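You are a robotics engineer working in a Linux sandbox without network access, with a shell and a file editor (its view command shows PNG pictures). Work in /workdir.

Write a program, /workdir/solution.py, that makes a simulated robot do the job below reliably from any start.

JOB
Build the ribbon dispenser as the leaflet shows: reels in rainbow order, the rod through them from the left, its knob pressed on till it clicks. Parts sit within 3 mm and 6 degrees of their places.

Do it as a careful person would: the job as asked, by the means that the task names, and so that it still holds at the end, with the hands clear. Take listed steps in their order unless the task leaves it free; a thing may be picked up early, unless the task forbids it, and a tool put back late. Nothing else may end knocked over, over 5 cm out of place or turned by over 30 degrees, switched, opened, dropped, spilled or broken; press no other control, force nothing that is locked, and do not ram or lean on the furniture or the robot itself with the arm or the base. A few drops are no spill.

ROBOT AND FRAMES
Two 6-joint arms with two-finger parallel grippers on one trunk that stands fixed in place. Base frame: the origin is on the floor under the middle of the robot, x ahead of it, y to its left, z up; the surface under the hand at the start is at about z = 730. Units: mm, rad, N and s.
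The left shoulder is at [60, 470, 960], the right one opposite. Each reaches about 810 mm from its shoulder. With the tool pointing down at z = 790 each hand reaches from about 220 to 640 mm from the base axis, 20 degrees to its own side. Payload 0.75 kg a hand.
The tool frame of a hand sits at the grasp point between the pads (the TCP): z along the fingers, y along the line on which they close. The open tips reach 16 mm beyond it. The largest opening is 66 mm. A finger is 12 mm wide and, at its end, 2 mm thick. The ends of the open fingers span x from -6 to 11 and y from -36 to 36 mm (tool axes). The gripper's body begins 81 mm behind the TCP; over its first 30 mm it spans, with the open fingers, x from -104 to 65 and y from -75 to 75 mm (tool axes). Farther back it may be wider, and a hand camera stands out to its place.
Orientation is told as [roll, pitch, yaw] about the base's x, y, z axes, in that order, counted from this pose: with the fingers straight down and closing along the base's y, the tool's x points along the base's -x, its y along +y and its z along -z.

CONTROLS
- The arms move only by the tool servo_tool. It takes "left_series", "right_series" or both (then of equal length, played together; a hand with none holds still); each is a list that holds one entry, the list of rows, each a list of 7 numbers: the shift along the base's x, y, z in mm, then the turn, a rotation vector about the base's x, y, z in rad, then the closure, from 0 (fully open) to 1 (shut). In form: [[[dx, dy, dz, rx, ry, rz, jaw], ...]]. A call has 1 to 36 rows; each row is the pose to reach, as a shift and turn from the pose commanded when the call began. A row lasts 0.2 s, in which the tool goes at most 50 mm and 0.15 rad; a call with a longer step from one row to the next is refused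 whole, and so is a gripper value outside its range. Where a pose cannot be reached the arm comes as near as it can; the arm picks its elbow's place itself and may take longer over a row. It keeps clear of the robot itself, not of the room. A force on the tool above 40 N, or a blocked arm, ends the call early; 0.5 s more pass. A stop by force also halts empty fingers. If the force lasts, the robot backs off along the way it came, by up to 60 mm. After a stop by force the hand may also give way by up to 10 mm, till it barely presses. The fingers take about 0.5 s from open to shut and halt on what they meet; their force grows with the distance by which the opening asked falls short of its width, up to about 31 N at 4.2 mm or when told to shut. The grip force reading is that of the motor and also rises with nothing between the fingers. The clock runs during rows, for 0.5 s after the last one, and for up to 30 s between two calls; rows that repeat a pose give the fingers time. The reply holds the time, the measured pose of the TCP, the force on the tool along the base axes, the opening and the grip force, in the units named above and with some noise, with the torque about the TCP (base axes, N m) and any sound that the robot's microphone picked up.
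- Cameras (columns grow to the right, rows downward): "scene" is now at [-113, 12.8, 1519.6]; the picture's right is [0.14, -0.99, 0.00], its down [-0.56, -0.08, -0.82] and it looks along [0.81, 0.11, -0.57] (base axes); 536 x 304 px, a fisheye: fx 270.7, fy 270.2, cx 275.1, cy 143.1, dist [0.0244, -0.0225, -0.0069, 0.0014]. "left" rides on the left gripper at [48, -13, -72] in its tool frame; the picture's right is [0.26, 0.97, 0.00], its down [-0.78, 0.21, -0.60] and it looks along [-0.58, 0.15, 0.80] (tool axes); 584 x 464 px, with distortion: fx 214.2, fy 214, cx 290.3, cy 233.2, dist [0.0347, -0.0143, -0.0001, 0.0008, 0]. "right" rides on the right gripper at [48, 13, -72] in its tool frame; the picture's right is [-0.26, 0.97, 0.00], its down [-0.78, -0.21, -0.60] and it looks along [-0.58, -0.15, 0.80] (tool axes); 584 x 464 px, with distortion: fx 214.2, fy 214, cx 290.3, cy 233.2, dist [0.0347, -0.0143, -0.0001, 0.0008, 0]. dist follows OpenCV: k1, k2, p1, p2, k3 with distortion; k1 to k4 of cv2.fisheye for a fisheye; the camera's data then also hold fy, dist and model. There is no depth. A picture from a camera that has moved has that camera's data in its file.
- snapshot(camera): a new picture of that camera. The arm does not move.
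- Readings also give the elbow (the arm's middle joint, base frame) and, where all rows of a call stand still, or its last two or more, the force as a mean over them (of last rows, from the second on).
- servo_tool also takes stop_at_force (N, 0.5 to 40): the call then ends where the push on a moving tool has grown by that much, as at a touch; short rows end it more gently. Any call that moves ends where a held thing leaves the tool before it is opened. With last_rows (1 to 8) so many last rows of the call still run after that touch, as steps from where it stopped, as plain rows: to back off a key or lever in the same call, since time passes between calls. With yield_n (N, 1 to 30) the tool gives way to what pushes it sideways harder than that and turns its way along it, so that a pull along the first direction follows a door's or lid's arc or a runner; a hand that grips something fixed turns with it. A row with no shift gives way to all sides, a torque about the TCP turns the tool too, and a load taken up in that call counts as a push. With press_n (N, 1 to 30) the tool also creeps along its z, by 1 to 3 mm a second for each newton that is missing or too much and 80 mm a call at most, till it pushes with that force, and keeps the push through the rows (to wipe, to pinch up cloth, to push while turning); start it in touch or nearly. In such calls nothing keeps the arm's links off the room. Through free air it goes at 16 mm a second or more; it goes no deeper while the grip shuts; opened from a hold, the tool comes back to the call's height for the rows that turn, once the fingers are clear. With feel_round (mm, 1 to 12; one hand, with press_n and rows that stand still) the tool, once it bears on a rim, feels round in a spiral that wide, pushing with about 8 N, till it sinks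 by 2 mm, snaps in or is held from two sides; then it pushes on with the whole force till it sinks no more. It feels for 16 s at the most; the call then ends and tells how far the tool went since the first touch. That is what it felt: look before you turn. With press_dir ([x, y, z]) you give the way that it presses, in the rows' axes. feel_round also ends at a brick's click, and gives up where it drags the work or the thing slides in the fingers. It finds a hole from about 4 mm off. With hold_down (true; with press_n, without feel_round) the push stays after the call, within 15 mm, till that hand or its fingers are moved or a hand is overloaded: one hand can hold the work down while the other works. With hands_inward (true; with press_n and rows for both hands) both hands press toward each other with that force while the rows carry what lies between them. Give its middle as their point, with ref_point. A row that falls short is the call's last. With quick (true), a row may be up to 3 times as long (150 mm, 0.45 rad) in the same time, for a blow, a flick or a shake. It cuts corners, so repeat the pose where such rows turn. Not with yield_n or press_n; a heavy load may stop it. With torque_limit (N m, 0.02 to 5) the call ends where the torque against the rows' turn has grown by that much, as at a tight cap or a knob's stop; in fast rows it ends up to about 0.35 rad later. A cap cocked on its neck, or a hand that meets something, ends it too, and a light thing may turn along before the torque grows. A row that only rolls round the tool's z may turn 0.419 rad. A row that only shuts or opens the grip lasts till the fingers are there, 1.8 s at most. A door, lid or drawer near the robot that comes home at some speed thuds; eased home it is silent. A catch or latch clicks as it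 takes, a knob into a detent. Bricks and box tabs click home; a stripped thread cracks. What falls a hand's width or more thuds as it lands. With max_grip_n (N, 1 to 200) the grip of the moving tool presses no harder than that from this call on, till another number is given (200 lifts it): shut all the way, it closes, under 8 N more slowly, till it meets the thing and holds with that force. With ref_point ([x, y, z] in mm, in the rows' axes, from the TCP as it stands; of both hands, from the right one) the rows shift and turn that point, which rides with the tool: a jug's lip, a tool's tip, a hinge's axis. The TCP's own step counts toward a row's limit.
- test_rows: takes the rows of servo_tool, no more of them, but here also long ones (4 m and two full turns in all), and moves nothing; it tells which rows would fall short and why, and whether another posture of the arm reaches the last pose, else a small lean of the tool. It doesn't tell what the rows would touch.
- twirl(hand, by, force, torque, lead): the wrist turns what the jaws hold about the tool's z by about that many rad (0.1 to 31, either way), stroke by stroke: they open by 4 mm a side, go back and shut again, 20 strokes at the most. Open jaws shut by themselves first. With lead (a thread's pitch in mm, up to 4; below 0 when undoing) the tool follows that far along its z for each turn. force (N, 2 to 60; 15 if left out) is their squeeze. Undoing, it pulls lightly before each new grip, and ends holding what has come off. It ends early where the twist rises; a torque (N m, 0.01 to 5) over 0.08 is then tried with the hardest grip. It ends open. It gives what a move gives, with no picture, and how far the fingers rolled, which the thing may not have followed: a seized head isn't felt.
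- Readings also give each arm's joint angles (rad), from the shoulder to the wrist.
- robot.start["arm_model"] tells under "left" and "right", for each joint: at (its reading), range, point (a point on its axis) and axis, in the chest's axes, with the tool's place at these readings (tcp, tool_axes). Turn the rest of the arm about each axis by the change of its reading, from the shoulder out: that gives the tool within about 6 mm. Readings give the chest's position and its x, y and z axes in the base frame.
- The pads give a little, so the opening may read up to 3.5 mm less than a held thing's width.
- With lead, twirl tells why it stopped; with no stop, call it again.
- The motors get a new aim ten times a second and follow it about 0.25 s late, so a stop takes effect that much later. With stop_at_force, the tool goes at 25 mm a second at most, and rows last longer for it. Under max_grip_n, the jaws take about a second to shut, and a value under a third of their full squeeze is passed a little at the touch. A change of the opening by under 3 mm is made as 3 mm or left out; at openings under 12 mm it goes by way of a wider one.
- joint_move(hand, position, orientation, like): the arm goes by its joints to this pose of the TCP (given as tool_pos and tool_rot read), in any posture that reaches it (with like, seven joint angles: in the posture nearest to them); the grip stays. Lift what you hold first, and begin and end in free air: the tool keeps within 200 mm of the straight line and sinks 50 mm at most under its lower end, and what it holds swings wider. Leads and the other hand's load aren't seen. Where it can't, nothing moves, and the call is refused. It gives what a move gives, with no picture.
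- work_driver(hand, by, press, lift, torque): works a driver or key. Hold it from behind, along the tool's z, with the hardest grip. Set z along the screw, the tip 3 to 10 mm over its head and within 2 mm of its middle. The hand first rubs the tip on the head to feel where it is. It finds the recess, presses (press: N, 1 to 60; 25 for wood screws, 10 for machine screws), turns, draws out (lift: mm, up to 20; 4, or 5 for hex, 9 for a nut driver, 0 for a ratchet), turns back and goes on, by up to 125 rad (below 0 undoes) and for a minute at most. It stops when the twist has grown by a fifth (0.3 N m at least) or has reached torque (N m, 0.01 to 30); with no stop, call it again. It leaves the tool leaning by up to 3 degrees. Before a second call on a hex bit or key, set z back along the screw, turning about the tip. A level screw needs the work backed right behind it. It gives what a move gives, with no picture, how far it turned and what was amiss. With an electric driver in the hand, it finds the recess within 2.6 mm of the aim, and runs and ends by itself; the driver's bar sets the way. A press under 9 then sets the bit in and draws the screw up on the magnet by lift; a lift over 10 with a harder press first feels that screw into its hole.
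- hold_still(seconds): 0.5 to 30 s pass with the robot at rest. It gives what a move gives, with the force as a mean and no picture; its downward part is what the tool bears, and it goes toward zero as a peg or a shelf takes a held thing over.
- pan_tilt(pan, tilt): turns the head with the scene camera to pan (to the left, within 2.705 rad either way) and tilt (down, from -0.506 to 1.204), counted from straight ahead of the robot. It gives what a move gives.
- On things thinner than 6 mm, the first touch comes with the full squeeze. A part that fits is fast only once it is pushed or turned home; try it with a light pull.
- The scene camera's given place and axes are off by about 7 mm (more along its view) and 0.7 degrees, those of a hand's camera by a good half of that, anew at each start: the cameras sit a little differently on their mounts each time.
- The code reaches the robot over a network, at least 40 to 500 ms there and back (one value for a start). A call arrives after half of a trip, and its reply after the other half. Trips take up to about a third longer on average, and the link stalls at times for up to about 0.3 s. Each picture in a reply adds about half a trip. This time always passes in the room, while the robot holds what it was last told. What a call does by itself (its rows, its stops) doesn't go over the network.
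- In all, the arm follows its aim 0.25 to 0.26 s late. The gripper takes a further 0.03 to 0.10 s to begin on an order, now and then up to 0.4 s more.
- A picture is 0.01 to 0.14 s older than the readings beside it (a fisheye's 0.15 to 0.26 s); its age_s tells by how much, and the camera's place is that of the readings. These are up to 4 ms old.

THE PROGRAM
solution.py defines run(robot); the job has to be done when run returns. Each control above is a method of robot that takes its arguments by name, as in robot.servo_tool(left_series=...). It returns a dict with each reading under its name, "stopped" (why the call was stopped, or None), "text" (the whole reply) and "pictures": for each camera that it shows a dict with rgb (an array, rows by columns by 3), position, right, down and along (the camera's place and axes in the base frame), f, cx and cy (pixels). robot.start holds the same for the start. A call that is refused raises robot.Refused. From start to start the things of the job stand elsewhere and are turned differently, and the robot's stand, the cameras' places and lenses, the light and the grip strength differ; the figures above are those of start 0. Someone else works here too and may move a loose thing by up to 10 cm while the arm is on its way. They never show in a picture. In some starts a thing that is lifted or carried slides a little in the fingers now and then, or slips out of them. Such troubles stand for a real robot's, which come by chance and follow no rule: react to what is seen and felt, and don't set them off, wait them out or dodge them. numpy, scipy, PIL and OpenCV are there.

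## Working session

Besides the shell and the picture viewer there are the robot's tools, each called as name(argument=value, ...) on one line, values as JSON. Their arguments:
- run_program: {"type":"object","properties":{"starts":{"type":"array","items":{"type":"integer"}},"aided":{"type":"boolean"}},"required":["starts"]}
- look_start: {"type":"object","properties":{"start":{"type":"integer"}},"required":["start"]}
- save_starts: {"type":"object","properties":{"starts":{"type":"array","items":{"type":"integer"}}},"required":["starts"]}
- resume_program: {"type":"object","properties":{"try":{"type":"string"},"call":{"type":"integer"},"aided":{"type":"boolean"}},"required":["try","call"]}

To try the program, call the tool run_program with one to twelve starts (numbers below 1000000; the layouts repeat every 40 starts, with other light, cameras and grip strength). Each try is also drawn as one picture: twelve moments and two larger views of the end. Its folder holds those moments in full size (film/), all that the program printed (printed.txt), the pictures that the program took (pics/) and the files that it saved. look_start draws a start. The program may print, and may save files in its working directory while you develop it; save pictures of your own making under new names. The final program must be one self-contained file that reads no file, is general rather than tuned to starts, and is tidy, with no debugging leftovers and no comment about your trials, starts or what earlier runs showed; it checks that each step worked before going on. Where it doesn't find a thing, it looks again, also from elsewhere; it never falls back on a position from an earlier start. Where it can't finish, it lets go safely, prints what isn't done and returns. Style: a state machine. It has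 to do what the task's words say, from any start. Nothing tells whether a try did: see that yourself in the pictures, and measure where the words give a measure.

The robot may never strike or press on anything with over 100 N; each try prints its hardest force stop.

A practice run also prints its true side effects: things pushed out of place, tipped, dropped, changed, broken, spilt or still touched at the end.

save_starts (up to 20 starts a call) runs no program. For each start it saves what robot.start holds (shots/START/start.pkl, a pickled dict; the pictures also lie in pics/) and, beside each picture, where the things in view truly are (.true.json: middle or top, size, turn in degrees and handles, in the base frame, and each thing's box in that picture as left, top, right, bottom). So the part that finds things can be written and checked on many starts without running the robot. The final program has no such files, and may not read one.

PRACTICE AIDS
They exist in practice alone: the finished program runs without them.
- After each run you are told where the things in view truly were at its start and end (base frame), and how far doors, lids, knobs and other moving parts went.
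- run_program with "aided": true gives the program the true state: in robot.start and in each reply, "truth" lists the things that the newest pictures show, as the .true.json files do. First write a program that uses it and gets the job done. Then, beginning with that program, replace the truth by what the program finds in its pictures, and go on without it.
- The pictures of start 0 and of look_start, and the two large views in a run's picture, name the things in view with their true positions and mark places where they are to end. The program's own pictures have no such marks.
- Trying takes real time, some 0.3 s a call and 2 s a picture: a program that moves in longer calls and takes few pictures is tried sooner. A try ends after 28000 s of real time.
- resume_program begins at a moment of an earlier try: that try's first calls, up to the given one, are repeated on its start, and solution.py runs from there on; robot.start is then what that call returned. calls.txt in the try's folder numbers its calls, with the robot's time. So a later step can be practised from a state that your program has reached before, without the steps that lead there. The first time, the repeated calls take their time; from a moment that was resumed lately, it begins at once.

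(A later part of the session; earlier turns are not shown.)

View /workdir/v/a.png

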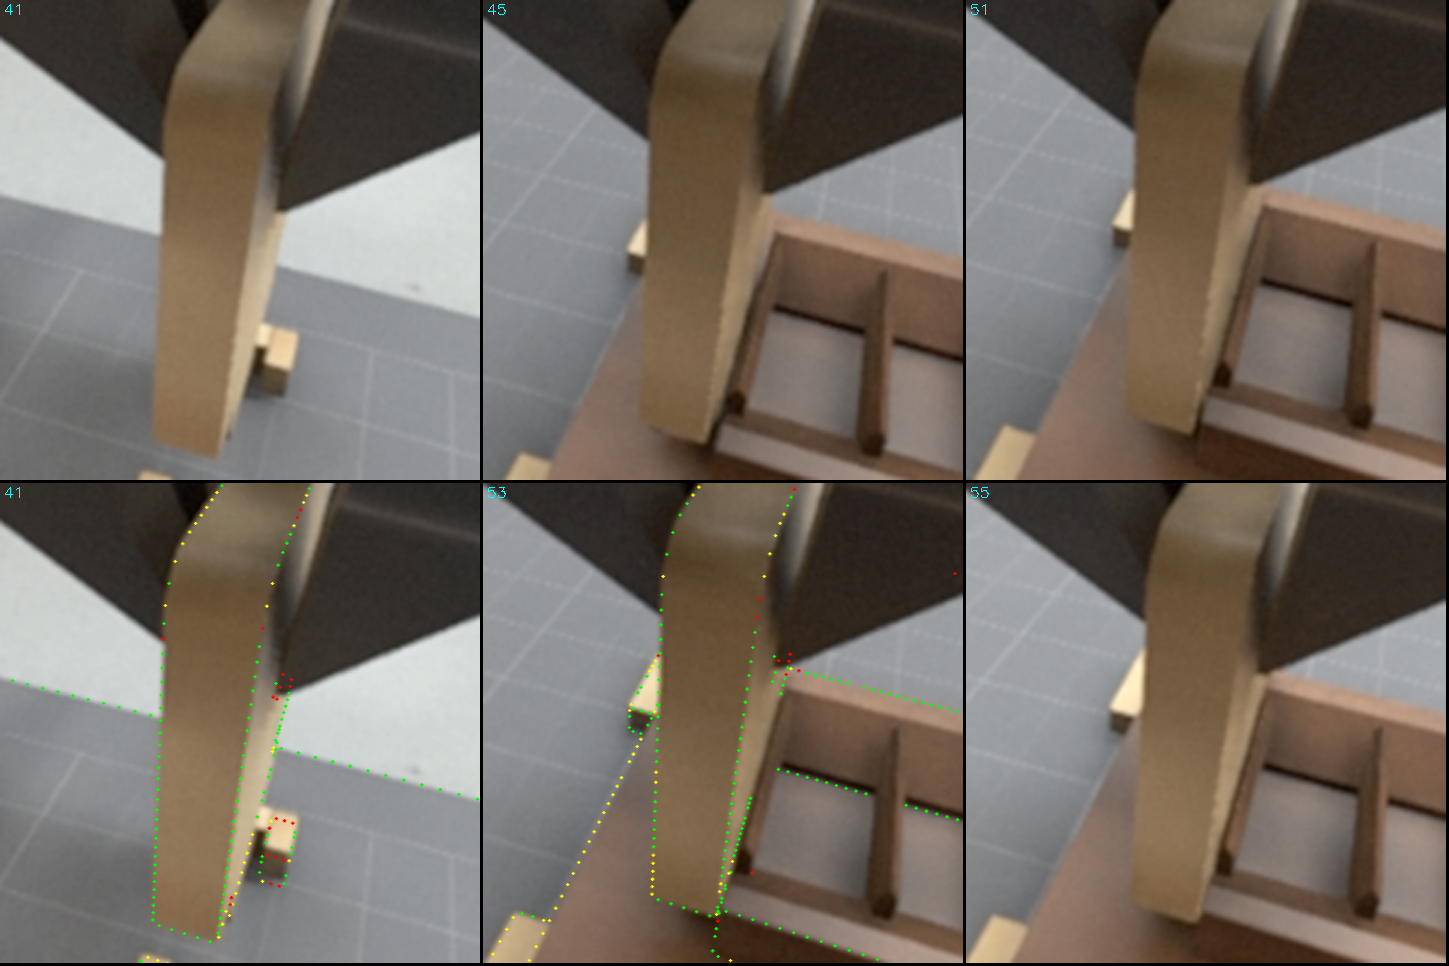

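```bash
cd /workdir; ls; wc -l src/*; cat src/a_geometry.py src/b_model.py
```

```text
dev
pics
runs
shots
solution.py
src
start0
v
   96 src/a_geometry.py
  180 src/b_model.py
  283 src/c_vision.py
  155 src/d_search.py
  262 src/e_arm.py
  184 src/f_parts.py
  160 src/g_bench.py
  102 src/h_job.py
 1422 total
"""Builds the ribbon dispenser with two arms.

All planning is done in the board frame: its origin lies on the mat under the middle of the
dispenser's base, x points away from the robot, y to the left along the rod, z up (mm, rad).
Each hand's camera is located by fitting a model of the kit to its picture; that corrects the
arm's readings and shows how a part sits in the fingers. A state machine runs the leaflet's steps.
"""
import copy
import itertools

import cv2
import numpy as np
from scipy.ndimage import gaussian_filter1d
from scipy.optimize import linear_sum_assignment
from scipy.spatial import ConvexHull
from scipy.spatial.transform import Rotation

X, Y, Z = np.eye(3)


# ---------------------------------------------------------------- geometry

def unit(v):
    v = np.asarray(v, float)
    return v / (np.linalg.norm(v, axis=-1, keepdims=True) + 1e-12)


def turn(vector):
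    """Rotation matrix of a rotation vector."""
    return cv2.Rodrigues(np.asarray(vector, float))[0]


def turn_vector(matrix):
    return Rotation.from_matrix(matrix).as_rotvec()


def nearest_rotation(matrix):
    u, _, vt = np.linalg.svd(matrix)
    return u @ vt


def pose(position=(0, 0, 0), rotation=None):
    result = np.eye(4)
    result[:3, 3] = position
    if rotation is not None:
        result[:3, :3] = rotation
    return result


def inverse(frame):
    return pose(-frame[:3, :3].T @ frame[:3, 3], frame[:3, :3].T)


def carry(frame, points):
    return np.asarray(points, float) @ frame[:3, :3].T + frame[:3, 3]


def shifted(frame, shift):
    return pose(frame[:3, 3] + shift, frame[:3, :3])


def nudged(frame, change):
    """The frame moved by a shift and a turn about its own origin, both in the outer axes."""
    return pose(frame[:3, 3] + change[:3], turn(change[3:]) @ frame[:3, :3])


def difference(goal, frame):
    """The change that nudges a frame onto the goal."""
    return np.r_[goal[:3, 3] - frame[:3, 3], turn_vector(goal[:3, :3] @ frame[:3, :3].T)]


def between(first, last, share):
    return nudged(first, share * difference(last, first))


def turned_about(frame, point, vector):
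    return pose(point, turn(vector)) @ pose(-np.asarray(point, float)) @ frame


def skew(v):
    return np.array([[0, -v[2], v[1]], [v[2], 0, -v[0]], [-v[1], v[0], 0]])


def both(rotation):
    """The 6 x 6 matrix that turns a shift and a turn together."""
    return np.kron(np.eye(2), rotation)


def spread(shift, angle, rotation=np.eye(3)):
    """Covariance of a pose from deviations in mm and degrees along the given axes."""
    sigma = np.r_[np.broadcast_to(shift, 3), np.radians(np.broadcast_to(angle, 3))]
    return both(rotation) @ np.diag(sigma ** 2) @ both(rotation).T


def degrees_between(a, b):
    return np.degrees(np.arccos(np.clip(np.dot(unit(a), unit(b)), -1, 1)))


# ---------------------------------------------------------------- the kit, as convex pieces

COLOURS = {
    "mat": (112, 112, 116), "walnut": (135, 92, 72), "maple": (215, 178, 125), "brass": (185, 140, 55),
    "label": (235, 210, 160), "white": (225, 218, 210), "hollow": (45, 32, 26), "bore": (120, 114, 108),
    "red": (200, 45, 50), "orange": (230, 120, 40), "yellow": (225, 190, 55), "green": (65, 150, 70),
    "blue": (55, 105, 190), "purple": (130, 65, 165), "black": (25, 24, 24),
}
RAINBOW = ("red", "orange", "yellow", "green", "blue", "purple")
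TABLE_HEIGHT = 730.0
MAT = (-190, 130, -340, 380)
GRID_PITCH = 20
BASE_TOP = 16.0
CHEEK_Y = 76.5
TAB_DEPTH = 10.0
CHEEK_TOP = 74.0
PEG_TIP = 83.0
BORE_HEIGHT = 39.0
ROD_HEIGHT = BASE_TOP - TAB_DEPTH + BORE_HEIGHT
SHAFT_LENGTH = 176.0
REEL_REST = 43.5
POCKET_PITCH = 22.5


class Piece:
    """A convex solid of one colour: its bounding planes and sample points along its edges."""

    def __init__(self, points, colour, step=2.0, traced=True):
        self.colour = colour
        hull = ConvexHull(np.asarray(points, float))
        corners, faces = hull.points, hull.equations
        self.corners = corners[hull.vertices]
        self.planes = faces[np.unique(np.round(faces, 4) + 0.0, axis=0, return_index=True)[1]]
        self.middle = (corners.min(0) + corners.max(0)) / 2
        self.radius = np.linalg.norm(corners - self.middle, axis=1).max()
        samples = [np.empty((0, 12))]
        for i, k in np.ndindex(hull.neighbors.shape if traced else (0, 0)):
            j = hull.neighbors[i, k]
            if j < i or faces[i, :3] @ faces[j, :3] > 0.9999:
                continue
            a, b = corners[np.delete(hull.simplices[i], k)]
            length = np.linalg.norm(b - a)
            if length > 0.5:
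                count = max(1, round(length / step))
                spots = a + (np.arange(count)[:, None] + 0.5) / count * (b - a)
                rest = np.r_[(b - a) / length, faces[i, :3], faces[j, :3]]
                samples.append(np.c_[spots, np.tile(rest, (count, 1))])
        self.edges = np.vstack(samples)


def block(x, y, z, colour, **options):
    return Piece(list(itertools.product(x, y, z)), colour, **options)


def prism(outline, axis, ends, colour, **options):
    return Piece([np.insert(np.array(p, float), axis, e) for p in outline for e in ends], colour, **options)


def lathe(profile, axis, colour, centre=(0, 0), sides=24):
    """A solid of revolution from (place along the axis, radius) pairs."""
    angles = np.arange(sides) * 2 * np.pi / sides
    ring = np.c_[np.cos(angles), np.sin(angles)] * (1 + 3.3 / sides ** 2)
    return Piece([np.insert(centre + r * p, axis, e) for e, r in profile for p in ring], colour)


def arc(u, v, radius, quarter):
    angles = (quarter + np.linspace(0, 1, 5)) * np.pi / 2
    return list(np.c_[u + radius * np.cos(angles), v + radius * np.sin(angles)])


def rounded(half_u, half_v, radius):
    u, v = half_u - radius, half_v - radius
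    return arc(u, v, radius, 0) + arc(-u, v, radius, 1) + arc(-u, -v, radius, 2) + arc(u, -v, radius, 3)


def disc(half_length, radius, axis, colour, centre=(0, 0), sides=20):
    return lathe([(-half_length, radius), (half_length, radius)], axis, colour, centre, sides)


class Shape:
    """A rigid set of pieces."""

    def __init__(self, pieces):
        self.pieces = pieces
        self.edges = np.vstack([p.edges for p in pieces])
        self.middles = np.array([p.middle for p in pieces])
        self.radii = np.array([p.radius for p in pieces])
        self.corners = np.vstack([p.corners for p in pieces])
        self.lows = np.array([p.corners.min(0) for p in pieces])
        self.highs = np.array([p.corners.max(0) for p in pieces])
        self.colours = np.array([COLOURS[p.colour] for p in pieces], float)


REEL_STANDS = [(x, y) for x in (-25, 75) for y in (-180, -240, -300)]
CHEEK_STANDS = [(75, 230), (75, 310)]
ROD_STAND = (-96, 346, 17)
KNOB_STAND = (-128.6, -230.8, 11)
SIGNS = (-1, 1)


def board_shape():
    pieces = [block(MAT[:2], MAT[2:], (-6, 0), "mat", step=5)]
    for a, b in itertools.product(SIGNS, SIGNS):
        pieces.append(block((a * 24.5, a * 50.5), (b * 95.5, b * 103.5), (0, 7.8), "maple"))
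        pieces.append(block((a * 42.5, a * 50.5), (b * 77.5, b * 95.5), (0, 7.8), "maple"))
        for x, y in CHEEK_STANDS:
            pieces.append(block((x + a * 14, x + a * 24), (y + b * 5.6, y + b * 11.6), (0, 10), "maple"))
    for a in SIGNS:
        for y in (200, 300):
            x = ROD_STAND[0]
            pieces.append(block((x + a * 6, x + a * 12.3), (y - 5, y + 5), (0, 17), "maple"))
        x, y = KNOB_STAND[0], KNOB_STAND[1] - 9.5
        pieces.append(block((x + a * 8.5, x + a * 12.5), (y - 12, y + 12), (0, 2.8), "maple"))
        for x, y in REEL_STANDS:
            wedge = [(x + a * u, z) for u, z in ((9, 0), (25.5, 0), (25.5, 13), (21.5, 13))]
            pieces.append(prism(wedge, 1, (y - 13, y + 13), "maple"))
            pieces.append(block((x - 11, x + 11), (y + a * 10.2, y + a * 13), (0, 12), "maple"))
    return Shape(pieces)


def base_shape():
    pieces = [prism(rounded(42, 95, 7), 2, (0, BASE_TOP), "walnut"),
              block((-39, -30), (-30, 30), (BASE_TOP, 16.7), "label")]
    for a in SIGNS:
        pieces.append(block((-18.4, 18.4), (a * 71.1, a * 81.9), (15.9, BASE_TOP + 0.02), "hollow"))
        wedge = [(a * x, z) for x, z in ((12, 16), (25.4, 16), (25.4, 29), (21.3, 29), (12, 18))]
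        pieces.append(prism(wedge, 1, (-69, 69), "walnut"))
    for y in (np.arange(7) - 3) * POCKET_PITCH:
        fin = [(y - 1.5, 16), (y + 1.5, 16), (y - 1.5, 30), (y + 1.5, 30), (y - 0.3, 32), (y + 0.3, 32)]
        pieces.append(prism(fin, 0, (-17, 17), "walnut", traced=False))
    return Shape(pieces)


def cheek_shape():
    """Origin in the middle of the tab's end."""
    top = CHEEK_TOP - 6
    outline = [(-27, TAB_DEPTH), (27, TAB_DEPTH)] + arc(21, top, 6, 0) + arc(-21, top, 6, 1)
    return Shape([prism(outline, 1, (-5, 5), "maple"),
                  block((-18, 18), (-5, 5), (0, TAB_DEPTH), "maple"),
                  lathe([(CHEEK_TOP, 3), (PEG_TIP - 1.2, 3), (PEG_TIP, 2)], 2, "brass", sides=16),
                  disc(5.02, 5.6, 1, "hollow", (0, BORE_HEIGHT), 16)])


def reel_shape(colour):
    flanges = [lathe([(a * 7.5, 25), (a * 9, 25)], 1, "white", sides=48) for a in SIGNS]
    return Shape(flanges + [disc(7.5, 23.8, 1, colour, sides=36), disc(9.02, 22, 1, colour, sides=36),
                            disc(9.04, 13, 1, "white"), disc(9.06, 8.3, 1, "bore")])


def rod_shape():
    """Origin under the head; the shaft runs along -y."""
    shaft = [(0, 5), (1.5 - SHAFT_LENGTH, 5), (-SHAFT_LENGTH, 3.8)]
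    return Shape([lathe(shaft, 1, "maple"), lathe([(0, 8), (2, 11), (13, 11), (18, 7)], 1, "walnut")])


def knob_shape():
    """Origin in the mouth of its hole, which faces +y."""
    return Shape([lathe([(0, 8), (-3, 11), (-14, 11), (-19, 7)], 1, "white"),
                  lathe([(0.02, 5.2), (-1, 5.2)], 1, "bore", sides=16)])


def rail_shape():
    holes = [disc(5.02, 3.4, 2, "hollow", (0, a * CHEEK_Y), 16) for a in SIGNS]
    return Shape([prism(rounded(11, 88, 5), 2, (-5, 5), "walnut")] + holes)


def finger_shape(side):
    """One finger in the tool's axes, with its tip's inner face at y = 0."""
    sections = [(16.3, -5.2, 5.2, 0, 2), (-38, -21.5, 17, 5, 18), (-52, -25.5, 22, 6, 25), (-60, -22, 20, 6.5, 25)]
    blade = [(x, side * y, z) for z, *r in sections for x in r[:2] for y in r[2:]]
    return Shape([Piece(blade, "black", traced=False),
                  block((-20, 18), (side * 6.5, side * 25), (-82, -60), "black", traced=False)])


BOARD, BASE, CHEEK, ROD, KNOB, RAIL = (board_shape(), base_shape(), cheek_shape(), rod_shape(),
                                       knob_shape(), rail_shape())
REELS = {colour: reel_shape(colour) for colour in RAINBOW}
FINGERS = {side: finger_shape(side) for side in SIGNS}
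```

```bash
cd /workdir; cat src/c_vision.py src/d_search.py
```

```text
# ---------------------------------------------------------------- seeing

def cast(eye, rays, bodies):
    """First hit of unit rays on (shape, pose) bodies: its distance, body, colour and normal."""
    reach = np.full(len(rays), np.inf)
    which = np.full(len(rays), -1)
    colour = np.zeros((len(rays), 3))
    normal = np.zeros((len(rays), 3))
    for number, (shape, frame) in enumerate(bodies):
        origin, local = carry(inverse(frame), eye), rays @ frame[:3, :3]
        offsets = shape.middles - origin
        along = offsets @ local.T
        beyond = ((offsets ** 2).sum(1) - shape.radii ** 2)[:, None]
        close = (beyond < 0) | ((along > 0) & (along ** 2 > beyond))
        for i in np.flatnonzero(close.any(1)):
            planes, chosen = shape.pieces[i].planes, np.flatnonzero(close[i])
            slope = local[chosen] @ planes[:, :3].T + 1e-12
            cross = -(planes[:, :3] @ origin + planes[:, 3]) / slope
            entries = np.where(slope < 0, cross, -np.inf)
            face, entry = entries.argmax(1), entries.max(1)
            hit = (entry < np.where(slope > 0, cross, np.inf).min(1)) & (entry > 0) & (entry < reach[chosen])
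            chosen = chosen[hit]
            reach[chosen], which[chosen], colour[chosen] = entry[hit], number, shape.colours[i]
            normal[chosen] = planes[face[hit], :3] @ frame[:3, :3].T
    return reach, which, colour, normal


def tint(rgb):
    """Hue and saturation as a vector that does not depend on brightness."""
    logs = np.log(np.maximum(rgb, 0) + 8.0)
    return logs - logs.mean(-1, keepdims=True)


class View:
    """A picture with its lens. Image points are those of an ideal pinhole camera, counted from its axis."""

    def __init__(self, picture):
        self.rgb = np.asarray(picture["rgb"], np.float32)
        self.f = picture["f"]
        self.scale = np.array([picture["f"], picture["fy"]])
        self.centre = np.array([picture["cx"], picture["cy"]])
        self.dist = np.asarray(picture["dist"], float)
        self.fisheye = picture["model"] == "fisheye"
        axes = nearest_rotation(np.c_[picture["right"], picture["down"], picture["along"]])
        self.given = pose(picture["position"], axes)
        self.pose = self.covariance = self.share = self.neutral = self.light = None
        self.arm = self.angles = self.tool = None

    def pixels(self, points):
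        flat, k = points / self.f, self.dist
        x, y = flat[..., 0], flat[..., 1]
        r2 = x * x + y * y
        if self.fisheye:
            r = np.sqrt(r2) + 1e-9
            t = np.arctan(r)
            bent = flat * (t * (1 + k[0] * t ** 2 + k[1] * t ** 4 + k[2] * t ** 6 + k[3] * t ** 8) / r)[..., None]
        else:
            capped = np.minimum(r2, 3.6)
            gain = 1 + k[0] * capped + k[1] * capped ** 2 + k[4] * capped ** 3
            bent = np.stack([x * gain + 2 * k[2] * x * y + k[3] * (r2 + 2 * x * x),
                             y * gain + k[2] * (r2 + 2 * y * y) + 2 * k[3] * x * y], -1)
        return bent * self.scale + self.centre

    def project(self, points):
        """Image points and depths of points in the board frame."""
        local = (points - self.pose[:3, 3]) @ self.pose[:3, :3]
        return self.f * local[..., :2] / np.maximum(local[..., 2:], 1e-3), local[..., 2]

    def rays(self, points):
        return unit(np.c_[points, np.full(len(points), self.f)]) @ self.pose[:3, :3].T

    def shows(self, points, depth, margin=5):
        pixels = self.pixels(np.clip(points, -2000, 2000))
        inside = (pixels > margin) & (pixels < np.array(self.rgb.shape[1::-1]) - 1 - margin)
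        return inside.all(-1) & (depth > 8)

    def sample(self, points):
        pixels = self.pixels(points).astype(np.float32)
        grid = pixels.reshape(len(points), -1, 2)
        found = cv2.remap(self.rgb, grid, None, cv2.INTER_LINEAR, borderMode=cv2.BORDER_REPLICATE)
        return found.reshape(*pixels.shape[:-1], 3)

    def across(self, points, tangents):
        """Image points, image normals and depths of samples on edges."""
        spots, depth = self.project(points)
        way = unit(self.project(points + 0.05 * tangents)[0] - spots)
        return spots, np.c_[-way[:, 1], way[:, 0]], depth

    def profiles(self, spots, normals, reach, length):
        """Colours along each normal in half pixels, averaged along the edge."""
        offsets = np.arange(-reach, reach + 0.1, 0.5)
        ways = np.c_[normals[:, 1], -normals[:, 0]]
        along = np.linspace(-length, length, 2 * round(length) + 1)
        points = (spots[:, None, None] + offsets[:, None, None] * normals[:, None, None]
                  + along[:, None] * ways[:, None, None])
        return offsets, self.sample(points).mean(2)

    def pull(self, points, normals):
        """How far each image point moves along its normal per mm that its point moves."""
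        spots, depth = self.project(points)
        local = np.c_[self.f * normals, -(spots * normals).sum(1)] / np.maximum(depth, 1)[:, None]
        return local @ self.pose[:3, :3].T


def peaks(offsets, response, floor):
    """Local maxima of each row: their places to a fraction of a pixel, and their heights."""
    a, b, c = response[:, :-2], response[:, 1:-1], response[:, 2:]
    found = (b > a) & (b >= c) & (b > floor)
    places = offsets[1:-1] + 0.25 * (a - c) / np.minimum(a - 2 * b + c, -1e-9) * found
    return places, b * found


class Traces:
    """Samples on the model's lines in one view, each with the lines in the picture that it may match."""

    def __init__(self, points, spots, normals, places, merits, trust=0.0):
        order = np.argsort(-merits * np.exp(-(places / max(np.abs(places).max(initial=1), 1)) ** 2), axis=1)[:, :4]
        self.points, self.normals, self.trust = points, normals, trust
        self.places = np.take_along_axis(places, order, 1) + (spots * normals).sum(1)[:, None]
        self.merits = np.take_along_axis(merits, order, 1)

    def match(self, view, points, width):
        """Each sample's way to its best line in pixels, and the weight of that match."""
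        gaps = self.places - (view.project(points)[0] * self.normals).sum(1)[:, None]
        weights = self.merits / (1 + (gaps / width) ** 2) ** 2
        best = weights.argmax(1)[:, None]
        return np.take_along_axis(gaps, best, 1)[:, 0], np.take_along_axis(weights, best, 1)[:, 0]


def no_traces():
    return Traces(np.empty((0, 3)), np.empty((0, 2)), np.empty((0, 2)), np.empty((0, 4)), np.empty((0, 4)))


def thinned(spots, normals, cell):
    """Indices of one sample per image cell and direction."""
    heading = np.round(np.arctan2(normals[:, 1], normals[:, 0]) * 4 / np.pi) % 4
    keys = np.c_[np.floor(spots / cell), heading] @ [8192, 4, 1]
    return np.unique(keys, return_index=True)[1]


def edge_traces(view, traced, bodies, reach, cell=3.0):
    """Traces of the visible edges of the bodies with the given indices."""
    eye, rows = view.pose[:3, 3], []
    for number in traced:
        shape, frame = bodies[number]
        edges = shape.edges
        sight = unit(carry(inverse(frame), eye) - edges[:, :3])
        first, second = (sight * edges[:, 6:9]).sum(1), (sight * edges[:, 9:]).sum(1)
        sharp = (edges[:, 6:9] * edges[:, 9:]).sum(1) < 0.87
        keep = ((first * second < 0) | (sharp & (first > 0))) & (np.abs((sight * edges[:, 3:6]).sum(1)) < 0.96)
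        rows.append(np.c_[carry(frame, edges[keep, :3]), edges[keep, 3:6] @ frame[:3, :3].T])
    rows = np.vstack(rows)
    spots, normals, depth = view.across(rows[:, :3], rows[:, 3:])
    keep = view.shows(spots, depth)
    points, spots, normals = rows[keep, :3], spots[keep], normals[keep]
    distance = np.linalg.norm(points - eye, axis=1)
    keep = cast(eye, view.rays(spots), bodies)[0] > distance - 1.5
    keep = np.flatnonzero(keep)[thinned(spots[keep], normals[keep], cell)]
    if len(keep) == 0:
        return no_traces()
    points, spots, normals, distance = points[keep], spots[keep], normals[keep], distance[keep]

    steps = np.array([-3.2, -1.0, 1.0, 3.2])
    beside = (spots[:, None] + steps[:, None] * normals[:, None]).reshape(-1, 2)
    far, _, colour, facing = (a.reshape(len(spots), 4, -1) for a in cast(eye, view.rays(beside), bodies))
    finger = (colour == COLOURS["black"]).all(2) & (far[..., 0] < distance[:, None] + 3)
    unknown = np.isinf(far[:, 1:3, 0]).any(1)
    shade = colour * (0.75 + 0.25 * facing[..., 2:])
    hue = np.where(unknown[:, None], 0, tint(colour[:, 2]) - tint(colour[:, 1]))
    light = np.where(unknown, 0, np.log((shade[:, 2].sum(1) + 1) / (shade[:, 1].sum(1) + 1)))
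    distinct = (colour[:, 1] != colour[:, 2]).any(1)
    crease = (facing[:, 1] * facing[:, 2]).sum(1) < 0.6
    crowded = (colour[:, 0] != colour[:, 1]).any(1) | (colour[:, 2] != colour[:, 3]).any(1)
    trust = np.where(distinct, 1.0, 0.4 * crease) * np.where(crowded, 0.35, 1.0) * ~finger.any(1)
    keep = trust > 0
    if not keep.any():
        return no_traces()
    points, spots, normals, hue, light, trust = (a[keep] for a in (points, spots, normals, hue, light, trust))

    offsets, colours = view.profiles(spots, normals, reach + 3, 1.5)
    slope = 2 * gaussian_filter1d(colours, 1.6, axis=1, order=1, mode="nearest")
    relative = (slope / (colours + 8))[:, 1:-1]
    places, heights = peaks(offsets, np.linalg.norm(slope, axis=2), 1.5)
    strength = np.linalg.norm(relative, axis=2)
    merits = (heights > 0) * (np.abs(places) <= reach) * strength ** 2 / (strength ** 2 + 0.07 ** 2)
    hue_size = np.linalg.norm(hue, axis=1)[:, None]
    hue_seen = (relative * unit(hue)[:, None]).sum(2) / (hue_size * 0.06 + 1e-9)
    merits *= np.where(hue_size > 0.2, np.clip(hue_seen, 0.05, 1), 1)
    merits *= np.where((np.abs(light) > 0.55)[:, None] & (relative.sum(2) * light[:, None] < 0), 0.25, 1)
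    return Traces(points, spots, normals, places, merits * trust[:, None], trust.sum())


def grid_samples():
    xs, ys = (np.arange(low + GRID_PITCH, high - 1, GRID_PITCH) for low, high in (MAT[:2], MAT[2:]))
    parts = (0.28 * GRID_PITCH, 0.5 * GRID_PITCH, 0.72 * GRID_PITCH)
    along_y = [(x, y + d, 0, *Y) for x in xs for y in ys[:-1] for d in parts]
    return np.array(along_y + [(x + d, y, 0, *X) for x in xs[:-1] for y in ys for d in parts])


GRID = grid_samples()


def grid_traces(view, bodies, reach):
    """Traces of the thin lines on the mat."""
    points, tangents = GRID[:, :3], GRID[:, 3:]
    spots, normals, depth = view.across(points, tangents)
    pitch = np.abs((view.pull(points, normals) * np.cross(tangents, Z)).sum(1)) * GRID_PITCH
    keep = np.flatnonzero(view.shows(spots, depth, 8) & (pitch > 9))
    keep = keep[thinned(spots[keep], normals[keep], 6)]
    beside = (spots[keep, None] + np.array([-4, 4])[:, None] * normals[keep, None]).reshape(-1, 2)
    colour = cast(view.pose[:3, 3], view.rays(beside), bodies)[2].reshape(-1, 2, 3)
    keep = keep[(colour == COLOURS["mat"]).all((1, 2))]
    if len(keep) == 0:
        return no_traces()
    offsets, colours = view.profiles(spots[keep], normals[keep], reach + 5, 3.5)
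    grey = np.log(colours.mean(2) + 8)
    places, heights = peaks(offsets, -4 * gaussian_filter1d(grey, 2.6, axis=1, order=2, mode="nearest"), 0.002)
    smooth = gaussian_filter1d(grey, 1.5, axis=1, mode="nearest")
    even = np.abs(np.roll(smooth, 7, 1) - np.roll(smooth, -7, 1))[:, 1:-1] < 0.1
    within = np.abs(places) <= np.minimum(reach, pitch[keep, None] / 2)
    merits = even * within * heights ** 2 / (heights ** 2 + 0.008 ** 2)
    return Traces(points[keep], spots[keep], normals[keep], places, merits)


def solve(frame, prior, covariance, terms, reach, rounds=4):
    """Robust least squares for one pose; terms(frame, width) gives the rows, gaps and weights of the matches."""
    stiffness = np.linalg.inv(covariance)
    for width in np.geomspace(max(0.45 * reach, 0.7), max(0.2 * reach, 0.7), rounds):
        rows, gaps, weights = terms(frame, width)
        weights = weights / (1.3 * width) ** 2
        information = rows.T @ (rows * weights[:, None]) + stiffness
        change = np.linalg.solve(information, rows.T @ (gaps * weights) + stiffness @ difference(prior, frame))
        frame = nudged(frame, change)
    return frame, np.linalg.inv(information)


def fit_camera(view, bodies, fixed, prior, covariance, reaches, start=None):
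    """Sets the view's pose from the mat's lines and the fixed bodies; returns the score and share of matches."""
    view.pose = prior if start is None else start
    for reach in reaches:
        sets = [edge_traces(view, fixed, bodies, reach, 3.0 if reach < 5 else 6.0)]
        if reach < 10:
            sets.append(grid_traces(view, bodies, reach))

        def terms(frame, width):
            view.pose = frame
            parts = []
            for traces in sets:
                pull = -view.pull(traces.points, traces.normals)
                rows = np.c_[pull, np.cross(traces.points - frame[:3, 3], pull)]
                parts.append((rows, *traces.match(view, traces.points, width)))
            return [np.concatenate(column) for column in zip(*parts)]

        view.pose, view.covariance = solve(view.pose, prior, covariance, terms, reach)
    matched = [traces.match(view, traces.points, 1.0)[1].sum() for traces in sets]
    return sum(matched), matched[0] / (sets[0].trust + 5)


def fit_body(shape, sights, prior, covariance, reaches, start=None):
    """Pose of a shape from (view, other bodies, carrier pose) sights, in the frame of its carrier.

    Returns the pose, its covariance, and the score and share of matches."""
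    frame = prior if start is None else start
    for reach in reaches:
        sets = []
        for view, bodies, carrier in sights:
            traces = edge_traces(view, [0], [(shape, carrier @ frame)] + bodies, reach, 2.0)
            sets.append((view, carrier, traces, carry(inverse(carrier @ frame), traces.points)))

        def terms(frame, width):
            parts = []
            for view, carrier, traces, local in sets:
                points = carry(carrier @ frame, local)
                pull = view.pull(points, traces.normals) @ carrier[:3, :3]
                rows = np.c_[pull, np.cross(local @ frame[:3, :3].T, pull)]
                parts.append((rows, *traces.match(view, points, width)))
            return [np.concatenate(column) for column in zip(*parts)]

        frame, result = solve(frame, prior, covariance, terms, reach)
    score = terms(frame, 1.0)[2].sum()
    return frame, result, score, score / (sum(traces.trust for _, _, traces, _ in sets) + 3)


# ---------------------------------------------------------------- searching

GOOD_SHARE = 0.33
GOOD_COLOUR = 0.45


def softened(view, sigma):
    """A copy of the view with a blurred picture."""
    result = copy.copy(view)
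    result.rgb = cv2.GaussianBlur(view.rgb, (0, 0), sigma)
    return result


def correlation(a, b, valid):
    count = valid.sum(-1, keepdims=True) + 1e-9
    a, b = ((v - (v * valid).sum(-1, keepdims=True) / count) * valid for v in (a, b))
    return (a * b).sum(-1) / np.sqrt((a * a).sum(-1) * (b * b).sum(-1) + 1e-9)


def match_board(view, camera, bodies, shifts, yaws, grain):
    """Slides the kit's pattern of colour and light over the picture; gives the best camera pose and its match."""
    eye = camera[:3, 3]
    ground = np.array(list(itertools.product(np.arange(MAT[0] - 30, MAT[1] + 31, grain),
                                             np.arange(MAT[2] - 30, MAT[3] + 31, grain), [-6.0])))
    rays = unit(ground - eye)
    distance, which, colour, _ = cast(eye, rays, bodies)
    points = np.where(which[:, None] < 0, ground, eye + rays * np.nan_to_num(distance, posinf=0)[:, None])
    mat, table = (colour == COLOURS["mat"]).all(1), which < 0
    chroma = np.minimum(np.linalg.norm(tint(colour), axis=1), 0.8) * ~table
    soft = softened(view, 0.4 * grain * view.f / np.linalg.norm(eye))
    results = []
    for yaw, group in itertools.product(yaws, np.array_split(shifts, len(shifts) // 200 + 1)):
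        soft.pose = turned_about(camera, eye, yaw * Z)
        spots, depth = soft.project(points - group[:, None])
        seen = soft.sample(spots)
        valid = soft.shows(spots, depth) & (seen.max(2) > 45)
        hues, ground_seen = tint(seen), (valid & mat)[..., None]
        hues -= (hues * ground_seen).sum(1, keepdims=True) / (ground_seen.sum(1, keepdims=True) + 1e-9)
        scores = (0.75 * correlation(np.minimum(np.linalg.norm(hues, axis=2), 0.6), chroma, valid & ~table)
                  + 0.25 * correlation(np.log(seen.mean(2) + 8), table, valid & (mat | table)))
        scores *= np.minimum(valid.mean(1) / 0.4, 1)
        results.append((scores.max(), shifted(soft.pose, group[scores.argmax()])))
    return max(results, key=lambda result: result[0])[::-1]


def lattice(half_x, half_y, step):
    return np.array(list(itertools.product(np.arange(-half_x, half_x + 0.1, step),
                                           np.arange(-half_y, half_y + 0.1, step), [0.0])))


def find_board(view, bodies):
    """The board's rough pose in the robot's frame from a head picture, and how well it matches."""
    camera = shifted(view.given, -np.array([450, 0, TABLE_HEIGHT + 6]))
    camera, _ = match_board(view, camera, bodies, lattice(180, 288, 18), [0], 16)
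    camera, match = match_board(view, camera, bodies, lattice(18, 18, 6), np.radians([-8, -4, 0, 4, 8]), 10)
    return view.given @ inverse(camera), match


def locate(view, bodies, fixed, prior, covariance):
    """Fits the view's pose, from several starts where the prior is wide; gives the share of edges matched."""
    reach = view.f * (np.sqrt(np.trace(covariance[:3, :3])) / max(prior[2, 3], 80) + np.sqrt(np.trace(covariance[3:, 3:])))
    wide = 3 * covariance + spread(0.8, 0.25)
    if reach < 4:
        share = fit_camera(view, bodies, fixed, prior, wide, (6, 3, 2))[1]
        if share > GOOD_SHARE:
            return share
    centre = prior
    if reach > 15:
        centre = match_board(view, prior, bodies, lattice(48, 48, 8), np.radians([-6, -3, 0, 3, 6]), 12)[0]
        centre = match_board(view, centre, bodies, lattice(6, 6, 3), np.radians([-1.5, 0, 1.5]), 7)[0]
    draws, best = np.random.default_rng(0), (0, 0, prior, covariance)
    for attempt in range(14):
        change = draws.normal(size=6) * [3, 3, 3, 0.025, 0.025, 0.02] * (attempt > 0)
        change[:3] -= np.cross(change[3:], -centre[2, 3] * Z)
        score, share = fit_camera(view, bodies, fixed, prior, wide + spread(2, 0.8), (16, 11, 7, 4, 2),
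                                  nudged(centre, change))
        again = np.abs(difference(view.pose, best[2])[:3]).max() < 1
        best = max(best, (score, share, view.pose, view.covariance), key=lambda result: result[0])
        if again and best[1] > GOOD_SHARE:
            break
    _, share, view.pose, view.covariance = best
    return share


def balance(view, bodies):
    """Notes the mat's tint and light in a located view; colours are judged against them."""
    spots, depth = view.project(GRID[::3, :3] + [6, 6, 0])
    spots = spots[view.shows(spots, depth)]
    mat = (cast(view.pose[:3, 3], view.rays(spots), bodies)[2] == COLOURS["mat"]).all(1)
    seen = view.sample(spots[mat]) if mat.sum() > 10 else np.full((1, 3), 100.0)
    view.neutral, view.light = np.median(tint(seen), 0), np.median(seen.mean(1))


def resembles(view, seen, colours):
    """Which of the seen colours may be those of the model."""
    hues, wanted = tint(seen) - view.neutral, tint(np.asarray(colours, float))
    size, light = np.linalg.norm(wanted, axis=-1), seen.mean(1) / view.light
    coloured = ((hues * unit(wanted)).sum(1) > 0.35 * size) & ((unit(hues) * unit(wanted)).sum(1) > 0.88) & (light > 0.25)
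    return np.where(size > 0.15, coloured, (light > 1.3) & (np.linalg.norm(hues, axis=1) < 0.25))


def face_colours(view, shape, frame, bodies):
    """The seen and the modelled colours on the visible faces of a shape."""
    spots, depth = view.project(carry(frame, shape.corners))
    low, high = np.clip(spots.min(0), -450, 450), np.clip(spots.max(0), -450, 450)
    spots = np.array(list(itertools.product(*np.linspace(low, high, 36).T)))
    spots = spots[view.shows(spots, np.full(len(spots), depth.max()))]
    _, which, colours, _ = cast(view.pose[:3, 3], view.rays(spots), [(shape, frame)] + bodies)
    keep = (which == 0) & (colours.max(1, initial=0) > 125)
    return (view.sample(spots[keep]) if keep.any() else np.empty((0, 3))), colours[keep]


def evidence_map(view, bodies, colour, height, step):
    """A plan of the table at a height: +1 where an unknown thing has the colour, -1 where it has not, 0 if hidden."""
    xs, ys = np.arange(MAT[0] - 25, MAT[1] + 90, step), np.arange(MAT[2] - 50, MAT[3] + 40, step)
    points = np.stack([*np.meshgrid(xs, ys, indexing="ij"), np.full((len(xs), len(ys)), height)], -1)
    spots, depth = view.project(points)
    valid = view.shows(spots, depth) & (depth < 420)
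    _, which, expected, _ = cast(view.pose[:3, 3], view.rays(spots[valid]), bodies)
    bare = (expected == COLOURS["mat"]).all(1) | ((which < 0) & (colour != "white"))
    alike = resembles(view, softened(view, 0.7).sample(spots)[valid], COLOURS[colour])
    evidence = np.zeros(valid.shape, np.float32)
    evidence[valid] = bare * np.where(alike, 1.0, -1.0)
    return evidence, points[0, 0]


def sightings(view, bodies, shape, colour, rests, step=2.5):
    """Likely poses of a thing lying somewhere in view, best first, each with the share of its outline that is filled."""
    eye, results = view.pose[:3, 3], []
    height = 8.0
    evidence, corner = evidence_map(view, bodies, colour, height, step)
    blobs = cv2.morphologyEx((evidence > 0).astype(np.uint8), cv2.MORPH_OPEN, np.ones((3, 3), np.uint8))
    _, _, stats, centres = cv2.connectedComponentsWithStats(blobs)
    evidence = cv2.copyMakeBorder(evidence, 100, 100, 100, 100, cv2.BORDER_CONSTANT)
    for blob in np.argsort(-stats[1:, cv2.CC_STAT_AREA])[:3] + 1:
        row, column = np.round(centres[blob, ::-1]).astype(int)
        spot = corner + step * np.array([row, column, 0])
        window = evidence[row + 20:row + 181, column + 20:column + 181]
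        for rest, yaw in itertools.product(rests, np.radians(np.arange(0, 360, 7.5))):
            frame = pose(rotation=turn(yaw * Z)) @ rest
            middle = carry(frame, shape.corners).mean(0)
            frame = shifted(frame, (eye + (spot - eye) * (eye[2] - middle[2]) / (eye[2] - height) - middle) * [1, 1, 0])
            stencil = np.zeros((121, 121), np.uint8)
            for piece in shape.pieces:
                rays = carry(frame, piece.corners) - eye
                flat = (eye + rays * (height - eye[2]) / rays[:, 2:] - spot)[:, 1::-1] / step + 60
                cv2.fillConvexPoly(stencil, cv2.convexHull(np.round(8 * flat).astype(np.int32)), 1, shift=3)
            rim = cv2.dilate(stencil, np.ones((7, 7), np.uint8)) - stencil
            scores = (cv2.matchTemplate(window, stencil.astype(np.float32), cv2.TM_CCORR)
                      - cv2.matchTemplate(np.maximum(window, 0), rim.astype(np.float32), cv2.TM_CCORR))
            _, score, _, (x, y) = cv2.minMaxLoc(scores)
            results.append((score, score / stencil.sum(), shifted(frame, step * np.array([y - 20, x - 20, 0]))))
    return [result[1:] for result in sorted(results, key=lambda result: -result[0])]
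```

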